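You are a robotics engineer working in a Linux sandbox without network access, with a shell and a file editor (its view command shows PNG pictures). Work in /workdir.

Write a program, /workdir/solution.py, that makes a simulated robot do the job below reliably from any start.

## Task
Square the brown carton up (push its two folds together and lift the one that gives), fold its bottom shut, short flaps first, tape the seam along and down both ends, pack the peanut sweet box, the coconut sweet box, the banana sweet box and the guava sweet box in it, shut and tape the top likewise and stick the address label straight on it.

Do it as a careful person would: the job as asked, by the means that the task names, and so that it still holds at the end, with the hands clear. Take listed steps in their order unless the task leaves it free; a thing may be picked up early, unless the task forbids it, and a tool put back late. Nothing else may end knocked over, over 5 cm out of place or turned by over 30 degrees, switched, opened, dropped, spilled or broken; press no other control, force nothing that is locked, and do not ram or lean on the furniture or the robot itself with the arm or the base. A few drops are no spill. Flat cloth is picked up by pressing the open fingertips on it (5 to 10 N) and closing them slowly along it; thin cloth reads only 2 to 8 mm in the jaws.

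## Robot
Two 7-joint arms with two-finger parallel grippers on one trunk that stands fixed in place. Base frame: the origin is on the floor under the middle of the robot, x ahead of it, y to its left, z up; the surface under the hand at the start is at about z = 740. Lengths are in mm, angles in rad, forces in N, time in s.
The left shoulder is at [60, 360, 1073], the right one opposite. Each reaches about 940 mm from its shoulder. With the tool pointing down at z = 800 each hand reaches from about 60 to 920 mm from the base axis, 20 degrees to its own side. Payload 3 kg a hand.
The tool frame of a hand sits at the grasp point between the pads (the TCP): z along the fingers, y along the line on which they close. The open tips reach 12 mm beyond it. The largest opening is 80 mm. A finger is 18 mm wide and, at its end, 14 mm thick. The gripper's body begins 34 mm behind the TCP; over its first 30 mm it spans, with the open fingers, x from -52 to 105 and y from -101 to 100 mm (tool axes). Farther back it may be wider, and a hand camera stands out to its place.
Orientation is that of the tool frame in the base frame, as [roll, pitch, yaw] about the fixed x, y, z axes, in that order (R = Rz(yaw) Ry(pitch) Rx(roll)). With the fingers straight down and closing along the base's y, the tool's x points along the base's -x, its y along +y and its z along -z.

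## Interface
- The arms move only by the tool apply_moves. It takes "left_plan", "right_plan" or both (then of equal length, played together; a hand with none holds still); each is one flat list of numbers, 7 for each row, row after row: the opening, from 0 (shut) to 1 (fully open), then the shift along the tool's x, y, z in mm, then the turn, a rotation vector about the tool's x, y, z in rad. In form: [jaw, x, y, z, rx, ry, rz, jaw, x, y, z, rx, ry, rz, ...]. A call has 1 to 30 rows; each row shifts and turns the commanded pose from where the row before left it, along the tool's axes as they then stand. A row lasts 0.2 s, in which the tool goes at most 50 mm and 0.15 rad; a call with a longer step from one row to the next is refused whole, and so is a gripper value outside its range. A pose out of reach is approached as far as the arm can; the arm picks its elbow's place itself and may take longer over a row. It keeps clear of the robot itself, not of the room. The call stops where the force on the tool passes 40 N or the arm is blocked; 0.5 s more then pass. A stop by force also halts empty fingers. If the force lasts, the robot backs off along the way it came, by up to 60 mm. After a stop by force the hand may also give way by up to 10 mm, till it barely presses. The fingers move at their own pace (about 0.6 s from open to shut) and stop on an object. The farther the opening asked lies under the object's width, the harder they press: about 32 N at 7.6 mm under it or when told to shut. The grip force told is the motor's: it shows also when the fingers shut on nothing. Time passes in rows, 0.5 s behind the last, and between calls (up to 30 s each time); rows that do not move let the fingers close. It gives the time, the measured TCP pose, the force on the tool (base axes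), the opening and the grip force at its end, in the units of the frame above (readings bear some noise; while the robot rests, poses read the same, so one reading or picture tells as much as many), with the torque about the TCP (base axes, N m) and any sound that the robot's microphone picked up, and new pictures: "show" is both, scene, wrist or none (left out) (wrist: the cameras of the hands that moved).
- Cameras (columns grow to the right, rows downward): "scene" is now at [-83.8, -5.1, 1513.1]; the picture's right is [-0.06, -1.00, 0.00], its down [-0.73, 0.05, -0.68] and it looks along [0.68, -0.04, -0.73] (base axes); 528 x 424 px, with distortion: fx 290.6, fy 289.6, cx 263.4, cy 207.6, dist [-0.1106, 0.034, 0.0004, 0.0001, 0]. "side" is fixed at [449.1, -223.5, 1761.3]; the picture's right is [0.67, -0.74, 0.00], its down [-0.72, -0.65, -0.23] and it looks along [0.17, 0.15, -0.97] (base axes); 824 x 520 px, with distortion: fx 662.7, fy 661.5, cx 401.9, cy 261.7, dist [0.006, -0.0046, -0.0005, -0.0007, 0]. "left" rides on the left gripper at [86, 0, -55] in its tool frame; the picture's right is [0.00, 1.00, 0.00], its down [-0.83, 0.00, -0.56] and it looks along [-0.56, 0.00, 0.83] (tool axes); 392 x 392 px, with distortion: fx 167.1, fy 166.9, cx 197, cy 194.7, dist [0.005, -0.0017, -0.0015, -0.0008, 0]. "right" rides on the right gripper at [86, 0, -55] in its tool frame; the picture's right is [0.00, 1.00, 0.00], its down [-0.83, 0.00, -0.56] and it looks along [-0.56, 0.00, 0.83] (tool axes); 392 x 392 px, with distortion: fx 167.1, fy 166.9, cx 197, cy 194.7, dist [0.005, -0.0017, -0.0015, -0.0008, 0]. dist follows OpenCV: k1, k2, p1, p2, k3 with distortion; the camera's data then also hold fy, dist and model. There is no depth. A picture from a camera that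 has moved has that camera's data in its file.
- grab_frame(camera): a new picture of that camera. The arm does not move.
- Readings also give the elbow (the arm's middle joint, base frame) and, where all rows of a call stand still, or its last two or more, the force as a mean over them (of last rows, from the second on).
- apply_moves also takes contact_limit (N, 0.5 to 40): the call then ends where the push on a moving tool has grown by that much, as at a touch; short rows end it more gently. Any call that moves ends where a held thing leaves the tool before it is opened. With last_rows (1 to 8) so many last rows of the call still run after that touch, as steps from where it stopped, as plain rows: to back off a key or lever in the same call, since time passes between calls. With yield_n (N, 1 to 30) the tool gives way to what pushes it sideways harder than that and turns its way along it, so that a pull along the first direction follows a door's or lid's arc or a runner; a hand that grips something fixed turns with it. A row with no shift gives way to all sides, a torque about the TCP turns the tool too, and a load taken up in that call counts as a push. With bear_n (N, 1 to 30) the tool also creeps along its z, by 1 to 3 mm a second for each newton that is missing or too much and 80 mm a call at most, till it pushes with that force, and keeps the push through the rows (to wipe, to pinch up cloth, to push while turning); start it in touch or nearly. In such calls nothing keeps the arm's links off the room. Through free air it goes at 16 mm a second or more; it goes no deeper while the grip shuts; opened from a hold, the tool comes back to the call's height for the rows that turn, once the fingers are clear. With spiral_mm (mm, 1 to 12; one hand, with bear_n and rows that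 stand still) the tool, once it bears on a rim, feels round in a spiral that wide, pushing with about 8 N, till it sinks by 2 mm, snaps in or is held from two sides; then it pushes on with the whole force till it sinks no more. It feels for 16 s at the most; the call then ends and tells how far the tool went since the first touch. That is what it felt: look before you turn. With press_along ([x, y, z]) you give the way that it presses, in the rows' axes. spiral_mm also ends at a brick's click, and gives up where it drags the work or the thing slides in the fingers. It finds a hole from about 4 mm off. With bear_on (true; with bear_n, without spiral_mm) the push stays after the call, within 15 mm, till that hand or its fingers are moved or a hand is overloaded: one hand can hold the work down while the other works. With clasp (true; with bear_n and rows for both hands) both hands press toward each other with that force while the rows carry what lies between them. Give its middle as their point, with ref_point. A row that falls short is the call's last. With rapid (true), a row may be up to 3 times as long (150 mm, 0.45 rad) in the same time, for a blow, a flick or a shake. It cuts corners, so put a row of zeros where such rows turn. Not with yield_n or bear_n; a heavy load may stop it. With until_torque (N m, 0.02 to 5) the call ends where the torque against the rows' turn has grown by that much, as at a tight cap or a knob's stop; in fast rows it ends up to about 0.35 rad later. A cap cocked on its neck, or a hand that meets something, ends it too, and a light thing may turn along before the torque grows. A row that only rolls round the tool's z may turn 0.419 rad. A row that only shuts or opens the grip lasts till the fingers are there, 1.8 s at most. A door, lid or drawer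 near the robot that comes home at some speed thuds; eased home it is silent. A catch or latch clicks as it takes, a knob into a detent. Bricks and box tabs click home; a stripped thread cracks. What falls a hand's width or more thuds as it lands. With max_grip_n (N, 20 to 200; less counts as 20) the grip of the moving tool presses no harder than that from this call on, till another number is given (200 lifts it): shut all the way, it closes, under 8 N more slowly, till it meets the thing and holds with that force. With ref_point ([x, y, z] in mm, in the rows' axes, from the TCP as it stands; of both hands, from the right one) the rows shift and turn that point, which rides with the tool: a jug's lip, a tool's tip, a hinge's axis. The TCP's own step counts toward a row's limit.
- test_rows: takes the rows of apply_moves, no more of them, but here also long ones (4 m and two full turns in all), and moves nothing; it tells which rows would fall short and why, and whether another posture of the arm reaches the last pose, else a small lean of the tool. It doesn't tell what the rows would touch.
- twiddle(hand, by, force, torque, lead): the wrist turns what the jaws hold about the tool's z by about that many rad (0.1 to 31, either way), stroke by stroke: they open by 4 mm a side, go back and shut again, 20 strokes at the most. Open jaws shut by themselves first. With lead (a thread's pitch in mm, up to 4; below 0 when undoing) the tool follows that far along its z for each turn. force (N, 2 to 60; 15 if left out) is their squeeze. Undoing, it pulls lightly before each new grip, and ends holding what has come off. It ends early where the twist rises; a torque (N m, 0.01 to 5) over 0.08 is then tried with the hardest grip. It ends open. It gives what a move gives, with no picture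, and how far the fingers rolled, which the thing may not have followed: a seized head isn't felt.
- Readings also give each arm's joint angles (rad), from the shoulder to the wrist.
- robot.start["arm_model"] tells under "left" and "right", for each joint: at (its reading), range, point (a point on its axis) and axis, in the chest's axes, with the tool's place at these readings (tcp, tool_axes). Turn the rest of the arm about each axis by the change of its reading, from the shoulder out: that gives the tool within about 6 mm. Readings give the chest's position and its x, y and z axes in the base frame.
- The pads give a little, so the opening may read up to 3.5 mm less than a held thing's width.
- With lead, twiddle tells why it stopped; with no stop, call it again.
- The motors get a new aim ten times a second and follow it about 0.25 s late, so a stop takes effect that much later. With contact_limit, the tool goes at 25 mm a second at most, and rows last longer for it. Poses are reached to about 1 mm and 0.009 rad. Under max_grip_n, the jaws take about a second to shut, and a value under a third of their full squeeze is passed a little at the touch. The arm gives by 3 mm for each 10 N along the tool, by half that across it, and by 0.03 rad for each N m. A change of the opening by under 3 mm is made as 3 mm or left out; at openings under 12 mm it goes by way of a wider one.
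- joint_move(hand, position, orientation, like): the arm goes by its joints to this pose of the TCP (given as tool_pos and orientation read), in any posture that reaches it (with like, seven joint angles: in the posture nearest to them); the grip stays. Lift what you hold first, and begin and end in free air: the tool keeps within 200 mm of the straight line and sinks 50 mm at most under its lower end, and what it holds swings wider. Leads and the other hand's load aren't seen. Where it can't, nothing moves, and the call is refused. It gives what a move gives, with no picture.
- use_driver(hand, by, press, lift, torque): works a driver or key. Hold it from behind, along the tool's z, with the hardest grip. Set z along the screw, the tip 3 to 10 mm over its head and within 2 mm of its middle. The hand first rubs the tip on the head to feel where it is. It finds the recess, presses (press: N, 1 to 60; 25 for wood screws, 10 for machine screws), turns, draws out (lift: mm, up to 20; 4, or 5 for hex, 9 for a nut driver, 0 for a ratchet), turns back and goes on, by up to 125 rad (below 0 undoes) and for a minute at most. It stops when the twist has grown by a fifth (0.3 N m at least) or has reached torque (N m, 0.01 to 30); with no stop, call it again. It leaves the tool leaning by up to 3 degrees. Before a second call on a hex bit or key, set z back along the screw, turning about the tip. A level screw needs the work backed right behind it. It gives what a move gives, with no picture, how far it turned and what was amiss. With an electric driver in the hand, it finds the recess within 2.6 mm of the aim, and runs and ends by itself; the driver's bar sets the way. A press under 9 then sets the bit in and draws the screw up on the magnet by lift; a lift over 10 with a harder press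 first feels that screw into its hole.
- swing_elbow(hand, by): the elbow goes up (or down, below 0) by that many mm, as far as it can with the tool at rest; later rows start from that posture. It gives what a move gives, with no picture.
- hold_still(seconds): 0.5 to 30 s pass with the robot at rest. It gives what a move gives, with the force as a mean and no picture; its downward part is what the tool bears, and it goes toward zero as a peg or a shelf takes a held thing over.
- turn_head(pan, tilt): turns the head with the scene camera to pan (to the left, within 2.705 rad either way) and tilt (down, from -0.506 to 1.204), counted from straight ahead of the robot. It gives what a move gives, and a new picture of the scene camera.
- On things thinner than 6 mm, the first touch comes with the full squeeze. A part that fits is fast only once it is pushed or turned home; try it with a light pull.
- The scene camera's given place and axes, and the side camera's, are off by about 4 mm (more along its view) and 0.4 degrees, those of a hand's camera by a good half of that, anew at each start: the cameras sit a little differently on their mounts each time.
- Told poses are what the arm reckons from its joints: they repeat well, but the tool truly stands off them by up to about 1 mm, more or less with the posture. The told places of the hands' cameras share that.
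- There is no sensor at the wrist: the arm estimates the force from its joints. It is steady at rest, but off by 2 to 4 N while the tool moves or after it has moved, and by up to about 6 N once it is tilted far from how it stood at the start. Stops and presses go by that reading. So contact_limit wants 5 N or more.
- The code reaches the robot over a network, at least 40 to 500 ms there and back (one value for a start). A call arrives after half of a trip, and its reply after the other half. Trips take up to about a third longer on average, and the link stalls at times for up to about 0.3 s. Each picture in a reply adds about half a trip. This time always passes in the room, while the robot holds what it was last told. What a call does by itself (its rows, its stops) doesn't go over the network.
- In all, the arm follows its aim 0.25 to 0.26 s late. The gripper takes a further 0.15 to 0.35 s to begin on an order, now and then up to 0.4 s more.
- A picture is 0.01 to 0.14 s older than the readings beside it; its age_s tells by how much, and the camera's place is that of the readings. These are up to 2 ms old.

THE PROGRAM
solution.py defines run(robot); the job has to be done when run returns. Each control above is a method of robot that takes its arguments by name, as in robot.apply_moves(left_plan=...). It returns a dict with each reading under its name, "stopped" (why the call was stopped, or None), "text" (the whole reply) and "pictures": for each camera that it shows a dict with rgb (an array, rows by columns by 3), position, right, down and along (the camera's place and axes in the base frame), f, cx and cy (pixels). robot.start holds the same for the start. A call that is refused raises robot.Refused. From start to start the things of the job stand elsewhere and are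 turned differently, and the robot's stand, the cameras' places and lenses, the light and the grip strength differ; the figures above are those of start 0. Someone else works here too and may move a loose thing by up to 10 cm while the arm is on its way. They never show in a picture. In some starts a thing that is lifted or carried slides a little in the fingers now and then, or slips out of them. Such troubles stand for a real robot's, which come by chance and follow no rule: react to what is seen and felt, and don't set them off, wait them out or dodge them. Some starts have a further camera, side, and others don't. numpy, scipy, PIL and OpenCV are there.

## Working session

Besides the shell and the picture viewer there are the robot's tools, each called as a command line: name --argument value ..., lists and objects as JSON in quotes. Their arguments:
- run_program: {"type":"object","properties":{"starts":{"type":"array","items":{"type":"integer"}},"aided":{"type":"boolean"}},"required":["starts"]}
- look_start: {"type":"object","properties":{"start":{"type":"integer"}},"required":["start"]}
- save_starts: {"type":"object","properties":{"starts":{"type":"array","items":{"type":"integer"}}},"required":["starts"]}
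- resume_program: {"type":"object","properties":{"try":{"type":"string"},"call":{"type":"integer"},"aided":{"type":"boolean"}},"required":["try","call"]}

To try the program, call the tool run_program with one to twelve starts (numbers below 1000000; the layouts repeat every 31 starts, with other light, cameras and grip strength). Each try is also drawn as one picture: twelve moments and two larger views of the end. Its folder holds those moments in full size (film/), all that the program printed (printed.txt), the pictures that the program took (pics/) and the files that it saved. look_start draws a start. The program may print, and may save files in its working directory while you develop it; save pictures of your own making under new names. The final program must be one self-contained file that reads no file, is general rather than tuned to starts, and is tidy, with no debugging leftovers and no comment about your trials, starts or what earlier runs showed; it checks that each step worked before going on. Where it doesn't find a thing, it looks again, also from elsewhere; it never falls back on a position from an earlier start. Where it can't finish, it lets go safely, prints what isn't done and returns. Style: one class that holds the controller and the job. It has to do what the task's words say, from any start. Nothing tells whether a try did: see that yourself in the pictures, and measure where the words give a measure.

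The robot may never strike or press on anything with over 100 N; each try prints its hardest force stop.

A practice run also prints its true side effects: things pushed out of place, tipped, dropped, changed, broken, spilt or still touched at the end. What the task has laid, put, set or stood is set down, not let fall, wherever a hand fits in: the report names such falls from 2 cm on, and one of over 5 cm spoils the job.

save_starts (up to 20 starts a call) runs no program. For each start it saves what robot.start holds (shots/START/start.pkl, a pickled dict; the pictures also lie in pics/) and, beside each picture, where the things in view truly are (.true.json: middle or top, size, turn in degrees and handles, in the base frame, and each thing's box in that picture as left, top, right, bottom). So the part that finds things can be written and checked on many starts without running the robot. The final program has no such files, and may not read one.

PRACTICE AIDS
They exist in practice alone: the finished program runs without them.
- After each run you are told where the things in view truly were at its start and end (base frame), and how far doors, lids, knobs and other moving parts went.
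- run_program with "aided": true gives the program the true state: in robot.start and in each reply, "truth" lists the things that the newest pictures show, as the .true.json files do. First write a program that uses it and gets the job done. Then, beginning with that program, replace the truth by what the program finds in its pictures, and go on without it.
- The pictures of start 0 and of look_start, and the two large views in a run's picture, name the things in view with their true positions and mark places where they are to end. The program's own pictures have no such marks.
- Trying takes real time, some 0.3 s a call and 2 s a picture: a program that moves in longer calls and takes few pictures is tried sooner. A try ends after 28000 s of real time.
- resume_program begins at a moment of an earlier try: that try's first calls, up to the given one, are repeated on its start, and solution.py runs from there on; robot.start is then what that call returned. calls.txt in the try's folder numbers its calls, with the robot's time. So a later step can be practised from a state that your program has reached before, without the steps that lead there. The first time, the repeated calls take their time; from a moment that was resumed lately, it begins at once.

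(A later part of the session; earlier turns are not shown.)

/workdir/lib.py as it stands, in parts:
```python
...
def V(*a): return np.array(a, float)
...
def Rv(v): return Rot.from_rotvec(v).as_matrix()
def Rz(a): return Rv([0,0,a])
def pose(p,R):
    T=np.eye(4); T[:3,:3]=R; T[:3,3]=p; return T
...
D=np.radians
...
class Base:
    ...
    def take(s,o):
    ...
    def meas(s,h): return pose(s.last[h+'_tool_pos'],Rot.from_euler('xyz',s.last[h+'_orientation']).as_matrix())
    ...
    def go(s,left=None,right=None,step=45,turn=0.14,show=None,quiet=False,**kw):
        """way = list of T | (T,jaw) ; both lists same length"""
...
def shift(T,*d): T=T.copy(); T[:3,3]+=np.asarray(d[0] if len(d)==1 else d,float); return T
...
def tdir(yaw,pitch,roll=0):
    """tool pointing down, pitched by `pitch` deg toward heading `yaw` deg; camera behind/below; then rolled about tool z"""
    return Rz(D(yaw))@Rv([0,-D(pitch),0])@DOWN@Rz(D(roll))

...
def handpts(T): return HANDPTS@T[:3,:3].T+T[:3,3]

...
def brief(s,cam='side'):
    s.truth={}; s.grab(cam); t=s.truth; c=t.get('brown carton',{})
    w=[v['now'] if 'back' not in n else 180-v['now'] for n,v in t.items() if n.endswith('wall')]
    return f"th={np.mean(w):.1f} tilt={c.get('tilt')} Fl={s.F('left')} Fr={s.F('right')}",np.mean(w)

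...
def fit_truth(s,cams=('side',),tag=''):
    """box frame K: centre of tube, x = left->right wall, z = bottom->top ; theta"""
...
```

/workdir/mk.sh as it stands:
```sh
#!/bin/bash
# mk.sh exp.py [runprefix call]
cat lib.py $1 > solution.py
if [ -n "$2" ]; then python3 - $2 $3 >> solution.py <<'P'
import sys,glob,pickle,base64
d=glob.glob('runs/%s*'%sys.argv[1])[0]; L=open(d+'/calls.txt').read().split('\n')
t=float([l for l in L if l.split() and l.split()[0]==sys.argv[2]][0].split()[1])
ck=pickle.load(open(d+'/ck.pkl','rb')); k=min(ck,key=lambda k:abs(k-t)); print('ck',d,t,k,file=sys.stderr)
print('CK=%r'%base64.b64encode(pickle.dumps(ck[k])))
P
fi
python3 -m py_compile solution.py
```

View /workdir/v/a.png

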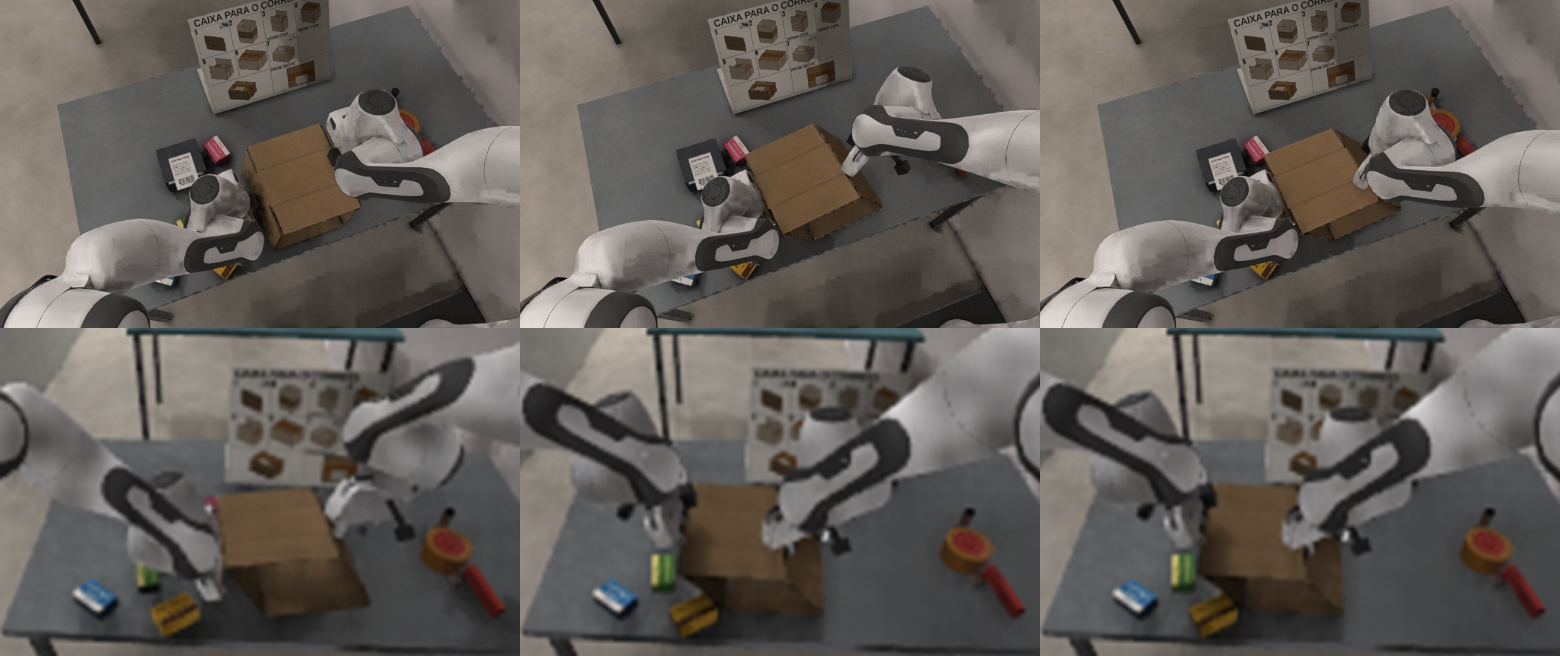

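```bash
cd /workdir
cat > exp/e18.py <<'E'

def run(robot):
    s=Base(robot); q=dict(quiet=True)
    C=pose([556,-105,740],Rz(D(-90.4)))
    P=lambda *a:(C@V(*a,1))[:3]
    def L(x,pitch=0,z=1):
        R=tdir(-90.4,pitch); return pose(P(x,0,z+max(0,18*np.sin(D(pitch))))-R@V(-9,0,12),R)
    A=V(-9,-40,12); B=V(-9,40,12)
    def hook(x,z,tilt=15,pt=A):
        R=Rv(D(tilt)*C[:3,0])@tdir(89.6-45,0); y=20 if pt is A else 20-56
        return pose(P(x,y,z)-R@pt,R)
    print(handpts(hook(255,4))[:,2].min(),np.linalg.inv(C)@hook(255,4)@V(*B,1))
    s.go(left=[(L(-115,0,100),.75),L(-115,0,20)],right=[hook(267,100),hook(267,25)],**q)
    s.go(left=L(-115),right=hook(267,4),step=8,**q)
    s.go(left=L(-91,0,.5),right=hook(241,4),step=3)
    sh=lambda t:np.interp(t,[25,65],[0,127])
    b=lambda t:np.interp(t,[10,25,40],[28,4,1])/2
    def arc(t): return hook(105+150*np.cos(D(t))+3.5*np.sin(D(t))-b(t)+sh(t),max(4,150*np.sin(D(t))-5))
    def left(t):
        p=np.interp(t,[35,65],[0,22]); T=L(-105,p); pts=(handpts(T)-C[:3,3])@C[:3,:3]; pts=pts[pts[:,2]<150]; a=D(t)
        pen=((pts[:,0]+105)*np.sin(a)-(pts[:,2]-3.5)*np.cos(a)+3.5).max()/np.sin(a)
        return L(-105-(max(0,pen) if t>45 else 0)+b(t)+sh(t),p)
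    s.go(right=[arc(5),arc(10)],step=2,**q); fit_truth(s,tag='10')
    s.go(left=[left(t) for t in(15,20,25)],right=[arc(t) for t in(15,20,25)],step=4,**q)
    ths=np.arange(30,86,5)
    s.go(left=[left(t) for t in ths],right=[arc(t) for t in ths],step=10,**q); fit_truth(s,tag='85')
    x=(np.linalg.inv(C)@s.cmd['right']@V(*B,1))[0]
    s.go(right=[hook(x,154,6,B),hook(x,154,-4,B)],step=3,turn=.05,**q); fit_truth(s,tag='pressed')
    s.go(left=[shift(s.cmd['left'],0,15,0),shift(s.cmd['left'],0,60,60),shift(s.cmd['left'],0,160,150)],**q)
    x0=x-150*np.cos(D(85))
    top=lambda t,lead=0,dz=-3:hook(x0+150*np.cos(D(t))-lead,7+150*np.sin(D(t))+dz,-4,B)
    for tm,hold in((128,0),(128,0),(128,8),(128,25),(140,0)):
        s.go(right=[top(t,np.interp(t,[90,105],[0,4]),np.interp(t,[100,tm],[-3,-1])) for t in np.linspace(90,tm,8)],step=16,**q)
        if hold: s.take(robot.hold_still(seconds=hold))
        fit_truth(s,tag=tm)
        s.go(right=[top(t,0,0) for t in np.linspace(tm,88,8)]+[top(88,0,20)],step=16,**q); K,th=fit_truth(s,tag='rest')
        if th>86 or th<70: break
        c=(np.linalg.inv(C)@K)[0,3]-75*np.cos(D(th)); x0=c+50
        s.go(right=[top(th,0,10),top(th,0,-2)],step=5,**q)
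    s.go(right=top(th,0,60),**q)
E
./mk.sh exp/e18.py; python3 dry.py 22 | grep -v == 
```

```text
723.5025773880715 [198.431 -34.641 -10.641   1.   ]
  #3 t=0 l p=[556.7  -5.  752.5] err=[-0.  0.  0.] rot=0.0 F=[0. 0. 0.] gap=80.0 g=0.1 q=[ 0.37  0.75  0.25  1.91 -0.34  0.53 -0.72]
  #3 t=0 r p=[ 537.9 -324.   746.6] err=[-0. -0.  0.] rot=0.0 F=[0. 0. 0.] gap=80.0 g=0.0 q=[ 0.15  0.54 -0.1   2.53 -0.15 -0.19 -0.55]
```

```bash
cd /workdir; sed -i 's/R=Rv(D(tilt)\*C/R=Rv(-D(tilt)*C/' exp/e18.py; ./mk.sh exp/e18.py; python3 dry.py 22 | grep -v == 
```

```text
741.437822173509 [198.431 -34.641  18.641   1.   ]
  #3 t=0 l p=[556.7  -5.  752.5] err=[-0.  0.  0.] rot=0.0 F=[0. 0. 0.] gap=80.0 g=0.1 q=[ 0.37  0.75  0.25  1.91 -0.34  0.53 -0.72]
  #3 t=0 r p=[ 544.1 -324.   764.6] err=[-0. -0. -0.] rot=0.0 F=[0. 0. 0.] gap=80.0 g=0.0 q=[ 0.01  0.51  0.05  2.22 -0.01  0.67 -0.7 ]
```

run_program --starts '[22]' --aided true

```text
start 22: the program ran to its end; ended at 28 s after 16 calls; force stops 1, the hardest at 40 N; side effects: none; picture: runs/023_start22/film.png
truly, at the start (base frame, mm): brown carton middle [556.0, -105.0, 742.0], turned -90.0 degrees; peanut sweet box middle [448.0, 73.0, 759.0], turned -55.0 degrees; brown carton inside top [512.0, -105.0, 818.0], turned -90.0 degrees; coconut sweet box middle [478.0, 246.0, 757.0], turned -126.0 degrees; banana sweet box middle [556.0, 143.0, 755.0], turned -169.0 degrees; guava sweet box middle [770.0, 1.0, 758.0], turned 15.0 degrees; address label middle [713.0, 110.0, 815.0], turned -90.0 degrees; brown carton back top flap middle [644.0, -256.0, 751.0], turned to 0.0 degrees (shut 90.0, open 0.0); brown carton back wall middle [555.0, -255.0, 751.0], turned to 178.0 degrees (shut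 90.0, open 0.0); label feeder middle [746.0, 110.0, 777.0], turned -90.0 degrees; brown carton back bottom flap middle [466.0, -255.0, 751.0], turned to 0.0 degrees (shut 90.0, open 0.0); brown carton front top flap middle [645.0, -106.0, 742.0], turned to 0.0 degrees (shut 90.0, open 0.0); brown carton left top flap middle [641.0, -76.0, 748.0], turned to 0.0 degrees (shut 90.0, open 0.0); brown carton left wall middle [556.0, -75.0, 748.0], turned to 2.0 degrees (shut 90.0, open 0.0); brown carton front bottom flap middle [467.0, -105.0, 742.0], turned to 0.0 degrees (shut 90.0, open 0.0); red tape gun middle [614.0, -566.0, 769.0], turned 10.0 degrees
truly, at the end (base frame, mm): brown carton middle [556.0, -150.0, 742.0], turned -90.0 degrees; peanut sweet box middle [448.0, 73.0, 759.0], turned -55.0 degrees; brown carton inside top [511.0, -150.0, 818.0], turned -90.0 degrees; coconut sweet box middle [478.0, 246.0, 757.0], turned -126.0 degrees; banana sweet box middle [556.0, 143.0, 755.0], turned -169.0 degrees; guava sweet box middle [770.0, 1.0, 758.0], turned 15.0 degrees; address label middle [713.0, 110.0, 815.0], turned -90.0 degrees; red tape gun middle [614.0, -566.0, 769.0], turned 10.0 degrees; brown carton right wall middle [555.0, -330.0, 748.0], turned to 4.8 degrees (shut 90.0, open 0.0); brown carton right bottom flap middle [470.0, -330.0, 748.0], turned to -0.1 degrees (shut 90.0, open 0.0); brown carton back wall middle [555.0, -300.0, 758.0], turned to 175.2 degrees (shut 90.0, open 0.0); brown carton right top flap middle [640.0, -330.0, 748.0], turned to -0.1 degrees (shut 90.0, open 0.0); brown carton back bottom flap middle [466.0, -299.0, 758.0], turned to 0.0 degrees (shut 90.0, open 0.0); brown carton back top flap middle [644.0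, -300.0, 758.0], turned to 0.0 degrees (shut 90.0, open 0.0); label feeder middle [746.0, 110.0, 777.0], turned -90.0 degrees; brown carton left wall middle [556.0, -120.0, 752.0], turned to 4.8 degrees (shut 90.0, open 0.0)
truly, parts that move: brown carton back top flap turns from 90 (shut) to 0 (open) degrees: 0 at the start, 0 to 0 on the way, 0 at the end; brown carton back wall turns from 90 (shut) to 0 (open) degrees: 178 at the start, 145.8 to 178 on the way, 175.2 at the end; brown carton back bottom flap turns from 90 (shut) to 0 (open) degrees: 0 at the start, 0 to 0 on the way, 0 at the end; brown carton front top flap turns from 90 (shut) to 0 (open) degrees: 0 at the start, 0 to 0.2 on the way, 0.2 at the end; brown carton left top flap turns from 90 (shut) to 0 (open) degrees: 0 at the start, 0 to 0 on the way, 0 at the end; brown carton left wall turns from 90 (shut) to 0 (open) degrees: 2 at the start, 2 to 34.2 on the way, 4.8 at the end; brown carton front bottom flap turns from 90 (shut) to 0 (open) degrees: 0 at the start, 0 to 0.1 on the way, 0.1 at the end; brown carton left bottom flap turns from 90 (shut) to 0 (open) degrees: 0 at the start, 0 to 0 on the way, 0 at the end
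741.437822173509 [198.431 -34.641  18.641   1.   ]
  #3 t=7 l p=[560.4   7.7 752.4] err=[ 3.7 12.7 -0.1] rot=1.0 F=[-0.9 26.9  3.7] gap=60.1 g=0.1 q=[ 0.36  0.74  0.24  1.92 -0.35  0.54 -0.72]
  #3 t=7 r p=[ 544.3 -336.   764.3] err=[  0.2 -12.   -0.3] rot=2.5 F=[  1.2 -28.6  -0.1] gap=80.0 g=0.3 q=[ 0.01  0.51  0.04  2.22 -0.02  0.66 -0.68]
 == 10 c=[ 554. -180.  755.] x=[ 0.01 -1.    0.  ] z=[1.   0.01 0.  ] th=9.0 kB=0 kt=0 fB=0 ft=0 lB=0 lt=0 Fl [-0.8 27.3  3.7] Fr [  1.  -26.9   1.1]
   STOPPED stopped in row 7 (left hand): the force on the tool passed its limit at 40 N (the readings are from after the stop); the commanded pose is now the measured one
 == 85 c=[ 556. -206.  788.] x=[-0.   -1.    0.01] z=[ 1. -0.  0.] th=34.2 kB=0 kt=0 fB=0 ft=0 lB=0 lt=0 rB=-0 Fl [-1.6  1.9 -0.9] Fr [ 0.4 -2.8 -0.2]
 == pressed c=[ 556. -225.  750.] x=[-0. -1. -0.] z=[ 1. -0.  0.] th=4.8 kB=0 kt=0 fB=0 ft=0 lB=0 lt=0 Fl [ 0.1 -1.  -1. ] Fr [ 0.5 -0.3 -0.8]
 == 128 c=[ 556. -225.  750.] x=[-0. -1. -0.] z=[ 1. -0.  0.] th=4.8 kB=0 kt=0 fB=0 ft=0 lB=0 lt=0 Fl [ 1.3 -1.7  0.4] Fr [ 0.3 -0.1  0. ]
 == rest c=[ 556. -225.  750.] x=[-0. -1. -0.] z=[ 1. -0. -0.] th=4.8 kB=0 kt=0 fB=0 ft=0 lB=0 Fl [ 1.  -1.5  0.5] Fr [ 0.3  0.3 -1.4]
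```

```bash
cd /workdir; cat runs/023*/calls.txt | head -9; python3 - <<'E'
s=open('exp/e18.py').read()
a=s.index("    print(handpts"); b=s.index("    sh=lambda")
s=s[:a]+s[b:]
a=s.index("    s.go(right=[arc(5)")
s=s[:a]+"""    for t in (15,20,25,30,35,40,45,50):
        o=s.go(left=left(t),right=arc(t),step=10,**q); m,th=brief(s); print(t,m,np.round(s.meas('left')[:3,3]-s.cmd['left'][:3,3],1),np.round(s.meas('right')[:3,3]-s.cmd['right'][:3,3],1),s.truth['brown carton']['centre'])
        if o['stopped']: break
"""
open('exp/e19.py','w').write(s)
E
./mk.sh exp/e19.py 023 5
```

```text
1 3.4 s apply_moves
2 4.6 s apply_moves
3 7.0 s apply_moves
4 9.6 s apply_moves
5 9.7 s grab_frame
6 12.7 s apply_moves
7 14.7 s apply_moves
8 14.8 s grab_frame
9 20.0 s apply_movesck runs/023_start22 9.7 9.6
```

resume_program --try "023_start22" --call 5 --aided true

```text
start 22: the program ran to its end; ended at 18 s after 14 calls; force stops 1, the hardest at 40 N; side effects: parcel right is still touched; parcel left is still touched; picture: runs/024_start22/film.png
truly, at the start (base frame, mm): brown carton middle [556.0, -105.0, 742.0], turned -90.0 degrees; peanut sweet box middle [448.0, 73.0, 759.0], turned -55.0 degrees; brown carton inside top [512.0, -105.0, 818.0], turned -90.0 degrees; coconut sweet box middle [478.0, 246.0, 757.0], turned -126.0 degrees; banana sweet box middle [556.0, 143.0, 755.0], turned -169.0 degrees; guava sweet box middle [770.0, 1.0, 758.0], turned 15.0 degrees; address label middle [713.0, 110.0, 815.0], turned -90.0 degrees; brown carton back top flap middle [644.0, -256.0, 751.0], turned to 0.0 degrees (shut 90.0, open 0.0); brown carton back wall middle [555.0, -255.0, 751.0], turned to 178.0 degrees (shut 90.0, open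 0.0); label feeder middle [746.0, 110.0, 777.0], turned -90.0 degrees; brown carton back bottom flap middle [466.0, -255.0, 751.0], turned to 0.0 degrees (shut 90.0, open 0.0); brown carton front top flap middle [645.0, -106.0, 742.0], turned to 0.0 degrees (shut 90.0, open 0.0); brown carton left top flap middle [641.0, -76.0, 748.0], turned to 0.0 degrees (shut 90.0, open 0.0); brown carton left wall middle [556.0, -75.0, 748.0], turned to 2.0 degrees (shut 90.0, open 0.0); brown carton front bottom flap middle [467.0, -105.0, 742.0], turned to 0.0 degrees (shut 90.0, open 0.0); red tape gun middle [614.0, -566.0, 769.0], turned 10.0 degrees
truly, at the end (base frame, mm): brown carton middle [554.0, -161.0, 743.0], turned -90.0 degrees; peanut sweet box middle [448.0, 73.0, 759.0], turned -55.0 degrees; brown carton inside top [509.0, -161.0, 819.0], turned -90.0 degrees; coconut sweet box middle [478.0, 246.0, 757.0], turned -126.0 degrees; banana sweet box middle [556.0, 143.0, 755.0], turned -169.0 degrees; guava sweet box middle [770.0, 1.0, 758.0], turned 15.0 degrees; address label middle [713.0, 110.0, 815.0], turned -90.0 degrees; brown carton right wall middle [555.0, -325.0, 792.0], turned to 40.5 degrees (shut 90.0, open 0.0); brown carton left wall middle [554.0, -112.0, 795.0], turned to 40.5 degrees (shut 90.0, open 0.0); brown carton back wall middle [554.0, -275.0, 844.0], turned to 139.5 degrees (shut 90.0, open 0.0); brown carton right bottom flap middle [470.0, -325.0, 791.0], turned to -0.0 degrees (shut 90.0, open 0.0); brown carton left top flap middle [638.0, -112.0, 796.0], turned to 0.0 degrees (shut 90.0, open 0.0); brown carton back bottom flap middle [465.0, -276.0, 843.0], turned to 0.0 degrees (shut 90.0, open 0.0); brown carton left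 bottom flap middle [469.0, -112.0, 794.0], turned to 0.0 degrees (shut 90.0, open 0.0); brown carton right top flap middle [639.0, -324.0, 793.0], turned to -0.0 degrees (shut 90.0, open 0.0); brown carton back top flap middle [643.0, -275.0, 845.0], turned to 0.0 degrees (shut 90.0, open 0.0)
truly, parts that move: brown carton back top flap turns from 90 (shut) to 0 (open) degrees: 0 at the start, 0 to 0 on the way, 0 at the end; brown carton back wall turns from 90 (shut) to 0 (open) degrees: 178 at the start, 139.5 to 178 on the way, 139.5 at the end; brown carton back bottom flap turns from 90 (shut) to 0 (open) degrees: 0 at the start, 0 to 0 on the way, 0 at the end; brown carton front top flap turns from 90 (shut) to 0 (open) degrees: 0 at the start, 0 to 0 on the way, 0 at the end; brown carton left top flap turns from 90 (shut) to 0 (open) degrees: 0 at the start, 0 to 0 on the way, 0 at the end; brown carton left wall turns from 90 (shut) to 0 (open) degrees: 2 at the start, 2 to 40.5 on the way, 40.5 at the end; brown carton front bottom flap turns from 90 (shut) to 0 (open) degrees: 0 at the start, 0 to 0.2 on the way, 0.2 at the end; brown carton left bottom flap turns from 90 (shut) to 0 (open) degrees: 0 at the start, 0 to 0 on the way, 0 at the end
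15 th=13.9 tilt=0 Fl=[ 0.7 19.   1.9] Fr=[  1.  -21.4   2.5] [ 2.4  9.5 -0.5] [ 0.4 -8.8  0.5] [553.0, -106.0, 742.0]
20 th=18.7 tilt=0 Fl=[ 0.1 12.8  1.1] Fr=[ -0.9 -14.4   0.9] [ 2.   5.8 -0.5] [-0.  -5.5  0.3] [553.0, -106.0, 742.0]
25 th=23.1 tilt=0 Fl=[0.7 5.5 0.9] Fr=[-0.3 -6.8  0.2] [ 0.8  2.2 -0.6] [-0.5 -2.9 -0.7] [553.0, -105.0, 742.0]
30 th=28.3 tilt=0 Fl=[0.6 6.8 0. ] Fr=[-1.  -5.6 -0.4] [ 0.8  2.4 -0.5] [-0.3 -2.2 -0.1] [555.0, -121.0, 742.0]
35 th=33.1 tilt=0 Fl=[1.  8.  0.7] Fr=[ 0.7 -4.7  0.5] [ 0.7  3.3 -0.6] [ 0.1 -1.5  0. ] [555.0, -135.0, 742.0]
40 th=38.2 tilt=0 Fl=[ 1.5  5.4 -1.2] Fr=[ 1.4 -3.3 -0.4] [ 0.3  2.4 -0.9] [-0.  -1.5  0.4] [555.0, -151.0, 742.0]
   STOPPED stopped in row 2 (left hand): the force on the tool passed its limit at 40 N (the readings are from after the stop); the commanded pose is now the measured one
45 th=40.5 tilt=1 Fl=[0.7 3.8 0.3] Fr=[ 0.2 -2.5  0.5] [0. 0. 0.] [0. 0. 0.] [554.0, -161.0, 743.0]
```

```bash
cd /workdir; cat runs/024*/calls.txt | tail -5; python3 - <<'E'
s=open('exp/e19.py').read()
s=s.replace("(15,20,25,30,35,40,45,50)","np.arange(41,52,1)").replace("s.truth['brown carton']['centre'])","s.truth['brown carton']['centre'],np.round(s.last['left_joint angles'],2))")
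open('exp/e19.py','w').write(s)
E
./mk.sh exp/e19.py 024 17
```

```text
15 15.3 s grab_frame
16 16.4 s apply_moves
17 16.5 s grab_frame
18 17.6 s apply_moves
19 17.7 s grab_frameck runs/024_start22 16.5 16.4
```

resume_program --try "024_start22" --call 17 --aided true

```text
start 22: the program ran to its end; ended at 27 s after 22 calls; force stops 0; side effects: parcel right is still touched; parcel left is still touched; picture: runs/025_start22/film.png
truly, at the start (base frame, mm): brown carton middle [556.0, -105.0, 742.0], turned -90.0 degrees; peanut sweet box middle [448.0, 73.0, 759.0], turned -55.0 degrees; brown carton inside top [512.0, -105.0, 818.0], turned -90.0 degrees; coconut sweet box middle [478.0, 246.0, 757.0], turned -126.0 degrees; banana sweet box middle [556.0, 143.0, 755.0], turned -169.0 degrees; guava sweet box middle [770.0, 1.0, 758.0], turned 15.0 degrees; address label middle [713.0, 110.0, 815.0], turned -90.0 degrees; brown carton back top flap middle [644.0, -256.0, 751.0], turned to 0.0 degrees (shut 90.0, open 0.0); brown carton back wall middle [555.0, -255.0, 751.0], turned to 178.0 degrees (shut 90.0, open 0.0); label feeder middle [746.0, 110.0, 777.0], turned -90.0 degrees; brown carton back bottom flap middle [466.0, -255.0, 751.0], turned to 0.0 degrees (shut 90.0, open 0.0); brown carton front top flap middle [645.0, -106.0, 742.0], turned to 0.0 degrees (shut 90.0, open 0.0); brown carton left top flap middle [641.0, -76.0, 748.0], turned to 0.0 degrees (shut 90.0, open 0.0); brown carton left wall middle [556.0, -75.0, 748.0], turned to 2.0 degrees (shut 90.0, open 0.0); brown carton front bottom flap middle [467.0, -105.0, 742.0], turned to 0.0 degrees (shut 90.0, open 0.0); red tape gun middle [614.0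, -566.0, 769.0], turned 10.0 degrees
truly, at the end (base frame, mm): brown carton middle [555.0, -183.0, 743.0], turned -90.0 degrees; peanut sweet box middle [448.0, 73.0, 759.0], turned -55.0 degrees; brown carton inside top [510.0, -185.0, 820.0], turned -90.0 degrees; coconut sweet box middle [478.0, 246.0, 757.0], turned -126.0 degrees; banana sweet box middle [556.0, 143.0, 755.0], turned -169.0 degrees; guava sweet box middle [770.0, 1.0, 758.0], turned 15.0 degrees; address label middle [713.0, 110.0, 815.0], turned -90.0 degrees; brown carton left wall middle [555.0, -127.0, 804.0], turned to 49.3 degrees (shut 90.0, open 0.0); brown carton right wall middle [555.0, -340.0, 799.0], turned to 49.3 degrees (shut 90.0, open 0.0); brown carton back wall middle [555.0, -283.0, 859.0], turned to 130.7 degrees (shut 90.0, open 0.0); brown carton right bottom flap middle [470.0, -340.0, 798.0], turned to -0.0 degrees (shut 90.0, open 0.0); brown carton left top flap middle [640.0, -127.0, 804.0], turned to 0.0 degrees (shut 90.0, open 0.0); brown carton back bottom flap middle [466.0, -283.0, 859.0], turned to 0.0 degrees (shut 90.0, open 0.0); brown carton left bottom flap middle [470.0, -127.0, 804.0], turned to 0.0 degrees (shut 90.0, open 0.0); brown carton right top flap middle [640.0, -340.0, 798.0], turned to -0.0 degrees (shut 90.0, open 0.0); brown carton back top flap middle [644.0, -283.0, 859.0], turned to 0.0 degrees (shut 90.0, open 0.0)
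truly, parts that move: brown carton back top flap turns from 90 (shut) to 0 (open) degrees: 0 at the start, 0 to 0 on the way, 0 at the end; brown carton back wall turns from 90 (shut) to 0 (open) degrees: 178 at the start, 130.7 to 178 on the way, 130.7 at the end; brown carton back bottom flap turns from 90 (shut) to 0 (open) degrees: 0 at the start, 0 to 0 on the way, 0 at the end; brown carton front top flap turns from 90 (shut) to 0 (open) degrees: 0 at the start, 0 to 0 on the way, 0 at the end; brown carton left top flap turns from 90 (shut) to 0 (open) degrees: 0 at the start, 0 to 0 on the way, 0 at the end; brown carton left wall turns from 90 (shut) to 0 (open) degrees: 2 at the start, 2 to 49.3 on the way, 49.3 at the end; brown carton front bottom flap turns from 90 (shut) to 0 (open) degrees: 0 at the start, 0 to 0.3 on the way, 0.3 at the end; brown carton left bottom flap turns from 90 (shut) to 0 (open) degrees: 0 at the start, 0 to 0 on the way, 0 at the end
41 th=39.0 tilt=0 Fl=[ 1.5  7.3 -0.5] Fr=[ 0.5 -3.9  0.4] [ 1.1  3.3 -0.7] [ 0.1 -1.4 -0.3] [555.0, -154.0, 742.0] [ 0.37  0.79  0.3   1.85 -0.31  0.5  -0.72]
42 th=40.1 tilt=0 Fl=[ 1.   6.9 -0.5] Fr=[ 0.2 -4.3  0.9] [ 1.   2.6 -0.8] [ 0.1 -1.7 -0.1] [555.0, -157.0, 742.0] [ 0.36  0.79  0.3   1.85 -0.31  0.49 -0.73]
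43 th=41.4 tilt=0 Fl=[0.4 5.9 0.5] Fr=[ 0.3 -4.2  1.7] [ 0.9  2.6 -0.7] [ 0.3 -1.8  0. ] [555.0, -161.0, 743.0] [ 0.36  0.8   0.31  1.85 -0.3   0.48 -0.74]
44 th=42.4 tilt=1 Fl=[-0.2  5.6  0.9] Fr=[ 0.8 -4.4  1.2] [ 0.6  2.5 -0.9] [ 0.5 -2.4 -0.2] [555.0, -164.0, 743.0] [ 0.35  0.8   0.32  1.85 -0.3   0.48 -0.74]
45 th=43.4 tilt=1 Fl=[ 0.8  5.2 -0.2] Fr=[-0.1 -3.7  1.4] [ 0.5  2.8 -0.9] [-0.1 -1.8 -0.1] [555.0, -167.0, 743.0] [ 0.35  0.8   0.33  1.85 -0.29  0.47 -0.74]
46 th=43.4 tilt=0 Fl=[ 1.9  1.6 -0.5] Fr=[ 0.3 -2.3 -0.6] [ 0.2  1.2 -0.7] [ 0.  -0.5 -0.7] [555.0, -167.0, 743.0] [ 0.34  0.8   0.34  1.86 -0.29  0.45 -0.75]
47 th=43.6 tilt=1 Fl=[1.3 4.3 1.9] Fr=[ 0.3 -2.1  0. ] [ 0.2  1.5 -0.8] [ 0.2 -1.2  0.1] [555.0, -170.0, 744.0] [ 0.33  0.81  0.34  1.85 -0.28  0.44 -0.75]
48 th=45.3 tilt=1 Fl=[1.6 3.9 1.7] Fr=[ 0.5 -1.7 -0.5] [ 0.4  1.8 -0.8] [ 0.3 -0.9 -0.2] [555.0, -174.0, 743.0] [ 0.33  0.82  0.35  1.85 -0.28  0.44 -0.76]
49 th=46.7 tilt=1 Fl=[2.4 4.1 1.4] Fr=[-0.2 -1.5 -0.3] [ 0.1  1.5 -0.8] [ 0.4 -0.7 -0.2] [555.0, -177.0, 743.0] [ 0.32  0.82  0.36  1.85 -0.28  0.43 -0.76]
50 th=48.0 tilt=1 Fl=[0.6 4.2 0.3] Fr=[ 0.  -1.6  0.6] [ 0.7  1.8 -0.8] [-0.  -0.7 -0.1] [555.0, -180.0, 743.0] [ 0.32  0.83  0.37  1.84 -0.27  0.42 -0.77]
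51 th=49.3 tilt=1 Fl=[1.2 5.7 0.1] Fr=[ 0.5 -2.3  1.4] [ 0.4  1.7 -0.7] [ 0.3 -0.7  0.1] [555.0, -183.0, 743.0] [ 0.31  0.83  0.38  1.84 -0.26  0.41 -0.78]
```

```bash
cd /workdir
python3 - <<'E'
s=open('exp/e18.py').read()
a=s.index("    print(handpts"); b=s.index("    sh=lambda")
s=s[:a]+s[b:]
s=s.replace("    s.go(right=[arc(5),arc(10)],step=2,**q); fit_truth(s,tag='10')\n","")
s=s.replace("return L(-105-(max(0,pen) if t>45 else 0)+b(t)+sh(t),p)","return L(-105-(max(0,pen) if t>45 else 0)+b(t)+sh(t),p,np.interp(t,[15,25],[1,3]))").replace("[10,25,40],[28,4,1]","[10,25,40],[28,2,0]")
open('exp/e20.py','w').write(s)
E
./mk.sh exp/e20.py 023 5
```

```text
ck runs/023_start22 9.7 9.6
```

resume_program --try "023_start22" --call 5 --aided true

```text
start 22: the program ran to its end; ended at 29 s after 11 calls; force stops 0; side effects: none; picture: runs/026_start22/film.png
truly, at the start (base frame, mm): brown carton middle [556.0, -105.0, 742.0], turned -90.0 degrees; peanut sweet box middle [448.0, 73.0, 759.0], turned -55.0 degrees; brown carton inside top [512.0, -105.0, 818.0], turned -90.0 degrees; coconut sweet box middle [478.0, 246.0, 757.0], turned -126.0 degrees; banana sweet box middle [556.0, 143.0, 755.0], turned -169.0 degrees; guava sweet box middle [770.0, 1.0, 758.0], turned 15.0 degrees; address label middle [713.0, 110.0, 815.0], turned -90.0 degrees; brown carton back top flap middle [644.0, -256.0, 751.0], turned to 0.0 degrees (shut 90.0, open 0.0); brown carton back wall middle [555.0, -255.0, 751.0], turned to 178.0 degrees (shut 90.0, open 0.0); label feeder middle [746.0, 110.0, 777.0], turned -90.0 degrees; brown carton back bottom flap middle [466.0, -255.0, 751.0], turned to 0.0 degrees (shut 90.0, open 0.0); brown carton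 front top flap middle [645.0, -106.0, 742.0], turned to 0.0 degrees (shut 90.0, open 0.0); brown carton left top flap middle [641.0, -76.0, 748.0], turned to 0.0 degrees (shut 90.0, open 0.0); brown carton left wall middle [556.0, -75.0, 748.0], turned to 2.0 degrees (shut 90.0, open 0.0); brown carton front bottom flap middle [467.0, -105.0, 742.0], turned to 0.0 degrees (shut 90.0, open 0.0); red tape gun middle [614.0, -566.0, 769.0], turned 10.0 degrees
truly, at the end (base frame, mm): brown carton middle [554.0, -219.0, 742.0], turned -89.0 degrees; peanut sweet box middle [448.0, 73.0, 759.0], turned -55.0 degrees; brown carton inside top [509.0, -219.0, 818.0], turned -89.0 degrees; coconut sweet box middle [478.0, 246.0, 757.0], turned -126.0 degrees; banana sweet box middle [556.0, 143.0, 755.0], turned -169.0 degrees; guava sweet box middle [770.0, 1.0, 758.0], turned 15.0 degrees; address label middle [713.0, 110.0, 815.0], turned -90.0 degrees; brown carton back wall middle [555.0, -349.0, 819.0], turned to 150.6 degrees (shut 90.0, open 0.0); brown carton right wall middle [556.0, -390.0, 779.0], turned to 29.4 degrees (shut 90.0, open 0.0); brown carton back bottom flap middle [467.0, -350.0, 819.0], turned to 0.0 degrees (shut 90.0, open 0.0); brown carton right bottom flap middle [471.0, -391.0, 779.0], turned to 0.0 degrees (shut 90.0, open 0.0); brown carton back top flap middle [644.0, -348.0, 819.0], turned to 0.0 degrees (shut 90.0, open 0.0); brown carton right top flap middle [641.0, -389.0, 779.0], turned to -0.0 degrees (shut 90.0, open 0.0); red tape gun middle [614.0, -566.0, 769.0], turned 10.0 degrees; label feeder middle [746.0, 110.0, 777.0], turned -90.0 degrees; brown carton left wall middle [554.0, -178.0, 782.0], turned to 29.4 degrees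 (shut 90.0, open 0.0)
truly, parts that move: brown carton back top flap turns from 90 (shut) to 0 (open) degrees: 0 at the start, 0 to 0 on the way, 0 at the end; brown carton back wall turns from 90 (shut) to 0 (open) degrees: 178 at the start, 97.2 to 178 on the way, 150.6 at the end; brown carton back bottom flap turns from 90 (shut) to 0 (open) degrees: 0 at the start, 0 to 0 on the way, 0 at the end; brown carton front top flap turns from 90 (shut) to 0 (open) degrees: 0 at the start, 0 to 0.1 on the way, 0.1 at the end; brown carton left top flap turns from 90 (shut) to 0 (open) degrees: 0 at the start, 0 to 0 on the way, 0 at the end; brown carton left wall turns from 90 (shut) to 0 (open) degrees: 2 at the start, 2 to 82.8 on the way, 29.4 at the end; brown carton front bottom flap turns from 90 (shut) to 0 (open) degrees: 0 at the start, 0 to 0.9 on the way, 0.9 at the end; brown carton left bottom flap turns from 90 (shut) to 0 (open) degrees: 0 at the start, 0 to 0 on the way, 0 at the end
 == 85 c=[ 554. -238.  818.] x=[ 0.01 -1.    0.  ] z=[1.   0.01 0.  ] th=82.8 kB=0 kt=0 fB=0 ft=0 lB=0 lt=0 rB=0 Fl [0.1 2.3 0.2] Fr [ 0.4 -3.6  0.6]
 == pressed c=[ 555. -284.  780.] x=[ 0.01 -1.   -0.  ] z=[ 1.    0.01 -0.  ] th=29.4 kB=0 kt=0 fB=1 ft=0 lB=0 lt=0 rB=0 Fl [ 0.8 -0.6 -0.1] Fr [ 0.5  1.1 -0.8]
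 == 128 c=[ 555. -284.  780.] x=[ 0.01 -1.   -0.  ] z=[ 1.    0.01 -0.  ] th=29.4 kB=0 kt=0 fB=1 ft=0 lB=0 lt=0 Fl [ 3.  -2.1 -1.5] Fr [ 0.2  0.2 -0.8]
 == rest c=[ 555. -284.  780.] x=[ 0.01 -1.   -0.  ] z=[ 1.    0.01 -0.  ] th=29.4 kB=0 kt=0 fB=1 lB=0 lt=0 rB=0 Fl [ 3.  -1.7 -1.2] Fr [ 1.4  0.8 -1.1]
```

```bash
cd /workdir; cat runs/026*/calls.txt | head -9; python3 - <<'E'
s=open('exp/e20.py').read()
a=s.index("    s.go(left=[left(t) for t in(15"); b=s.index("    x=(np.linalg.inv")
s=s[:a]+"    s.go(left=[left(t) for t in(90,95)],right=[arc(t) for t in(90,95)],step=10,**q); fit_truth(s,tag='95')\n"+s[b:]
s=s.replace("[hook(x,154,6,B),hook(x,154,-4,B)]","[hook(x,151.5,8,B)]").replace("np.cos(D(85))","np.cos(D(92))")
s=s.replace("    x0=x-150","    s.go(right=hook(x,152,-4,B),turn=.07,**q); fit_truth(s,tag='alone')\n    x0=x-150").replace("[-3,-1]","[-5,-1]").replace("linspace(90,tm,8)","linspace(92,tm,8)").replace("top(th,0,-2)","top(th,0,-4)")
open('exp/e21.py','w').write(s)
E
./mk.sh exp/e21.py 026 8
```

```text
1 3.4 s apply_moves
2 4.6 s apply_moves
3 7.0 s apply_moves
4 9.6 s apply_moves
5 9.7 s grab_frame
6 12.8 s apply_moves
7 18.2 s apply_moves
8 18.2 s grab_frame
9 20.5 s apply_movesck runs/026_start22 18.2 18.2
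```

resume_program --try "026_start22" --call 8 --aided true

```text
start 22: the program ran to its end; ended at 30 s after 12 calls; force stops 0; side effects: none; picture: runs/027_start22/film.png
truly, at the start (base frame, mm): brown carton middle [556.0, -105.0, 742.0], turned -90.0 degrees; peanut sweet box middle [448.0, 73.0, 759.0], turned -55.0 degrees; brown carton inside top [512.0, -105.0, 818.0], turned -90.0 degrees; coconut sweet box middle [478.0, 246.0, 757.0], turned -126.0 degrees; banana sweet box middle [556.0, 143.0, 755.0], turned -169.0 degrees; guava sweet box middle [770.0, 1.0, 758.0], turned 15.0 degrees; address label middle [713.0, 110.0, 815.0], turned -90.0 degrees; brown carton back top flap middle [644.0, -256.0, 751.0], turned to 0.0 degrees (shut 90.0, open 0.0); brown carton back wall middle [555.0, -255.0, 751.0], turned to 178.0 degrees (shut 90.0, open 0.0); label feeder middle [746.0, 110.0, 777.0], turned -90.0 degrees; brown carton back bottom flap middle [466.0, -255.0, 751.0], turned to 0.0 degrees (shut 90.0, open 0.0); brown carton front top flap middle [645.0, -106.0, 742.0], turned to 0.0 degrees (shut 90.0, open 0.0); brown carton left top flap middle [641.0, -76.0, 748.0], turned to 0.0 degrees (shut 90.0, open 0.0); brown carton left wall middle [556.0, -75.0, 748.0], turned to 2.0 degrees (shut 90.0, open 0.0); brown carton front bottom flap middle [467.0, -105.0, 742.0], turned to 0.0 degrees (shut 90.0, open 0.0); red tape gun middle [614.0, -566.0, 769.0], turned 10.0 degrees
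truly, at the end (base frame, mm): brown carton middle [554.0, -228.0, 742.0], turned -90.0 degrees; peanut sweet box middle [448.0, 73.0, 759.0], turned -55.0 degrees; coconut sweet box middle [478.0, 246.0, 757.0], turned -126.0 degrees; banana sweet box middle [556.0, 143.0, 755.0], turned -169.0 degrees; guava sweet box middle [770.0, 1.0, 758.0], turned 15.0 degrees; address label middle [713.0, 110.0, 815.0], turned -90.0 degrees; brown carton back wall middle [554.0, -281.0, 886.0], turned to 111.0 degrees (shut 90.0, open 0.0); brown carton back bottom flap middle [465.0, -281.0, 886.0], turned to 0.0 degrees (shut 90.0, open 0.0); brown carton right wall middle [553.0, -361.0, 813.0], turned to 69.0 degrees (shut 90.0, open 0.0); brown carton back top flap middle [643.0, -282.0, 886.0], turned to 0.0 degrees (shut 90.0, open 0.0); brown carton right bottom flap middle [468.0, -361.0, 813.0], turned to 0.0 degrees (shut 90.0, open 0.0); brown carton right top flap middle [638.0, -362.0, 813.0], turned to -0.0 degrees (shut 90.0, open 0.0); label feeder middle [746.0, 110.0, 777.0], turned -90.0 degrees; brown carton left wall middle [555.0, -148.0, 814.0], turned to 69.0 degrees (shut 90.0, open 0.0); brown carton left bottom flap middle [470.0, -147.0, 814.0], turned to 0.0 degrees (shut 90.0, open 0.0); brown carton left top flap middle [639.0, -148.0, 814.0], turned to 0.0 degrees (shut 90.0, open 0.0)
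truly, parts that move: brown carton back top flap turns from 90 (shut) to 0 (open) degrees: 0 at the start, 0 to 0 on the way, 0 at the end; brown carton back wall turns from 90 (shut) to 0 (open) degrees: 178 at the start, 50.4 to 178 on the way, 111 at the end; brown carton back bottom flap turns from 90 (shut) to 0 (open) degrees: 0 at the start, 0 to 0 on the way, 0 at the end; brown carton front top flap turns from 90 (shut) to 0 (open) degrees: 0 at the start, 0 to 0.1 on the way, 0.1 at the end; brown carton left top flap turns from 90 (shut) to 0 (open) degrees: 0 at the start, 0 to 0 on the way, 0 at the end; brown carton left wall turns from 90 (shut) to 0 (open) degrees: 2 at the start, 2 to 129.6 on the way, 69 at the end; brown carton front bottom flap turns from 90 (shut) to 0 (open) degrees: 0 at the start, 0 to 0.3 on the way, 0.3 at the end; brown carton left bottom flap turns from 90 (shut) to 0 (open) degrees: 0 at the start, 0 to 0 on the way, 0 at the end
 == 95 c=[ 554. -224.  818.] x=[ 0.01 -1.    0.  ] z=[1.   0.01 0.  ] th=93.4 kB=0 kt=0 fB=0 ft=0 lB=0 lt=0 rB=0 Fl [0.7 1.  1.1] Fr [ 0.3 -3.4  2.1]
 == pressed c=[ 554. -224.  818.] x=[ 0.01 -1.   -0.  ] z=[ 1.    0.01 -0.  ] th=94.0 kB=0 kt=0 ft=0 lB=0 lt=0 rB=0 rt=-0 Fl [1.1 1.7 0.3] Fr [ 1.2 -1.3  9. ]
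 == alone c=[ 554. -223.  818.] x=[ 0.01 -1.   -0.  ] z=[ 1.    0.01 -0.  ] th=94.4 kB=0 kt=0 fB=0 ft=0 lB=0 rB=0 rt=-0 Fl [ 1.1 -1.8 -2.1] Fr [-0.3  0.3 10.9]
 == 128 c=[ 555. -176.  801.] x=[-0.01 -1.    0.  ] z=[ 1.   -0.01  0.  ] th=129.6 kB=0 kt=0 fB=0 ft=0 lB=0 lt=0 rt=-0 Fl [ 1.2 -1.8 -2.1] Fr [ 1.4 -0.2  1.2]
 == rest c=[ 554. -254.  814.] x=[-0.01 -1.   -0.  ] z=[ 1.   -0.01  0.  ] th=69.3 kB=0 kt=0 fB=0 ft=0 lB=0 lt=0 rB=0 Fl [ 0.9 -1.6 -2. ] Fr [-0.6 -0.6 -0.7]
```

```bash
cd /workdir; cat runs/027*/calls.txt | tail -7; python3 - <<'E'
s=open('exp/e21.py').read()
a=s.index("    s.go(left=[left(t) for t in(90"); 
s=s[:a]+"""    x=(np.linalg.inv(C)@s.cmd['right']@V(*B,1))[0]; x0=x-150*np.cos(D(128))+4
    top=lambda t,lead=0,dz=-3:hook(x0+150*np.cos(D(t))-lead,7+150*np.sin(D(t))+dz,-4,B)
    s.take(robot.hold_still(seconds=20)); fit_truth(s,tag='held')
    s.go(right=[top(t,0,0) for t in np.linspace(128,88,8)]+[top(88,0,40)],step=16,**q); K,th=fit_truth(s,tag='rest')
    s.take(robot.hold_still(seconds=10)); fit_truth(s,tag='later')
"""
open('exp/e22.py','w').write(s)
E
./mk.sh exp/e22.py 027 17
```

```text
14 24.2 s apply_moves
15 24.2 s grab_frame
16 26.5 s apply_moves
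17 26.6 s grab_frame
18 29.3 s apply_moves
19 29.3 s grab_frame
20 30.4 s apply_movesck runs/027_start22 26.6 26.5
```

resume_program --try "027_start22" --call 17 --aided true

```text
start 22: the program ran to its end; ended at 61 s after 6 calls; force stops 0; side effects: none; picture: runs/028_start22/film.png
truly, at the start (base frame, mm): brown carton middle [556.0, -105.0, 742.0], turned -90.0 degrees; peanut sweet box middle [448.0, 73.0, 759.0], turned -55.0 degrees; brown carton inside top [512.0, -105.0, 818.0], turned -90.0 degrees; coconut sweet box middle [478.0, 246.0, 757.0], turned -126.0 degrees; banana sweet box middle [556.0, 143.0, 755.0], turned -169.0 degrees; guava sweet box middle [770.0, 1.0, 758.0], turned 15.0 degrees; address label middle [713.0, 110.0, 815.0], turned -90.0 degrees; brown carton back top flap middle [644.0, -256.0, 751.0], turned to 0.0 degrees (shut 90.0, open 0.0); brown carton back wall middle [555.0, -255.0, 751.0], turned to 178.0 degrees (shut 90.0, open 0.0); label feeder middle [746.0, 110.0, 777.0], turned -90.0 degrees; brown carton back bottom flap middle [466.0, -255.0, 751.0], turned to 0.0 degrees (shut 90.0, open 0.0); brown carton front top flap middle [645.0, -106.0, 742.0], turned to 0.0 degrees (shut 90.0, open 0.0); brown carton left top flap middle [641.0, -76.0, 748.0], turned to 0.0 degrees (shut 90.0, open 0.0); brown carton left wall middle [556.0, -75.0, 748.0], turned to 2.0 degrees (shut 90.0, open 0.0); brown carton front bottom flap middle [467.0, -105.0, 742.0], turned to 0.0 degrees (shut 90.0, open 0.0); red tape gun middle [614.0, -566.0, 769.0], turned 10.0 degrees
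truly, at the end (base frame, mm): brown carton middle [554.0, -227.0, 742.0], turned -90.0 degrees; peanut sweet box middle [448.0, 73.0, 759.0], turned -55.0 degrees; coconut sweet box middle [478.0, 246.0, 757.0], turned -126.0 degrees; banana sweet box middle [556.0, 143.0, 755.0], turned -169.0 degrees; guava sweet box middle [770.0, 1.0, 758.0], turned 15.0 degrees; address label middle [713.0, 110.0, 815.0], turned -90.0 degrees; brown carton back wall middle [554.0, -241.0, 895.0], turned to 95.3 degrees (shut 90.0, open 0.0); brown carton back bottom flap middle [465.0, -240.0, 895.0], turned to 0.0 degrees (shut 90.0, open 0.0); brown carton right wall middle [554.0, -341.0, 818.0], turned to 84.7 degrees (shut 90.0, open 0.0); brown carton back top flap middle [643.0, -241.0, 895.0], turned to 0.0 degrees (shut 90.0, open 0.0); brown carton right bottom flap middle [469.0, -340.0, 818.0], turned to 0.0 degrees (shut 90.0, open 0.0); brown carton right top flap middle [638.0, -341.0, 818.0], turned to 0.0 degrees (shut 90.0, open 0.0); brown carton left wall middle [555.0, -127.0, 819.0], turned to 84.7 degrees (shut 90.0, open 0.0); label feeder middle [746.0, 110.0, 777.0], turned -90.0 degrees; brown carton left bottom flap middle [470.0, -127.0, 819.0], turned to -0.0 degrees (shut 90.0, open 0.0); brown carton left top flap middle [640.0, -128.0, 819.0], turned to 0.0 degrees (shut 90.0, open 0.0)
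truly, parts that move: brown carton back top flap turns from 90 (shut) to 0 (open) degrees: 0 at the start, 0 to 0 on the way, 0 at the end; brown carton back wall turns from 90 (shut) to 0 (open) degrees: 178 at the start, 50.4 to 178 on the way, 95.3 at the end; brown carton back bottom flap turns from 90 (shut) to 0 (open) degrees: 0 at the start, 0 to 0 on the way, 0 at the end; brown carton front top flap turns from 90 (shut) to 0 (open) degrees: 0 at the start, 0 to 0.1 on the way, 0.1 at the end; brown carton left top flap turns from 90 (shut) to 0 (open) degrees: 0 at the start, 0 to 0 on the way, 0 at the end; brown carton left wall turns from 90 (shut) to 0 (open) degrees: 2 at the start, 2 to 129.6 on the way, 84.7 at the end; brown carton front bottom flap turns from 90 (shut) to 0 (open) degrees: 0 at the start, 0 to 0.3 on the way, 0.3 at the end; brown carton right wall turns from 90 (shut) to 0 (open) degrees: 82.8 at the start, 82.8 to 129.6 on the way, 84.7 at the end
 == held c=[ 555. -176.  801.] x=[-0.01 -1.    0.  ] z=[ 1.   -0.01 -0.  ] th=129.6 kB=0 kt=0 fB=0 ft=0 lB=-0 rB=0 rt=0 Fl [ 1.  -1.5 -2. ] Fr [ 1.  -0.1  0.5]
 == rest c=[ 554. -234.  819.] x=[-0.01 -1.   -0.  ] z=[ 1.   -0.01  0.  ] th=84.7 kB=0 kt=0 lB=-0 lt=0 rB=0 rt=0 Fl [ 0.9 -2.  -2. ] Fr [-0.5  0.3 -0.5]
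 == later c=[ 554. -234.  819.] x=[-0.01 -1.   -0.  ] z=[ 1.   -0.01  0.  ] th=84.7 kB=0 kt=0 lB=-0 lt=0 rB=0 rt=0 Fl [ 0.7 -1.9 -1.9] Fr [-0.5  0.2 -0.3]
```

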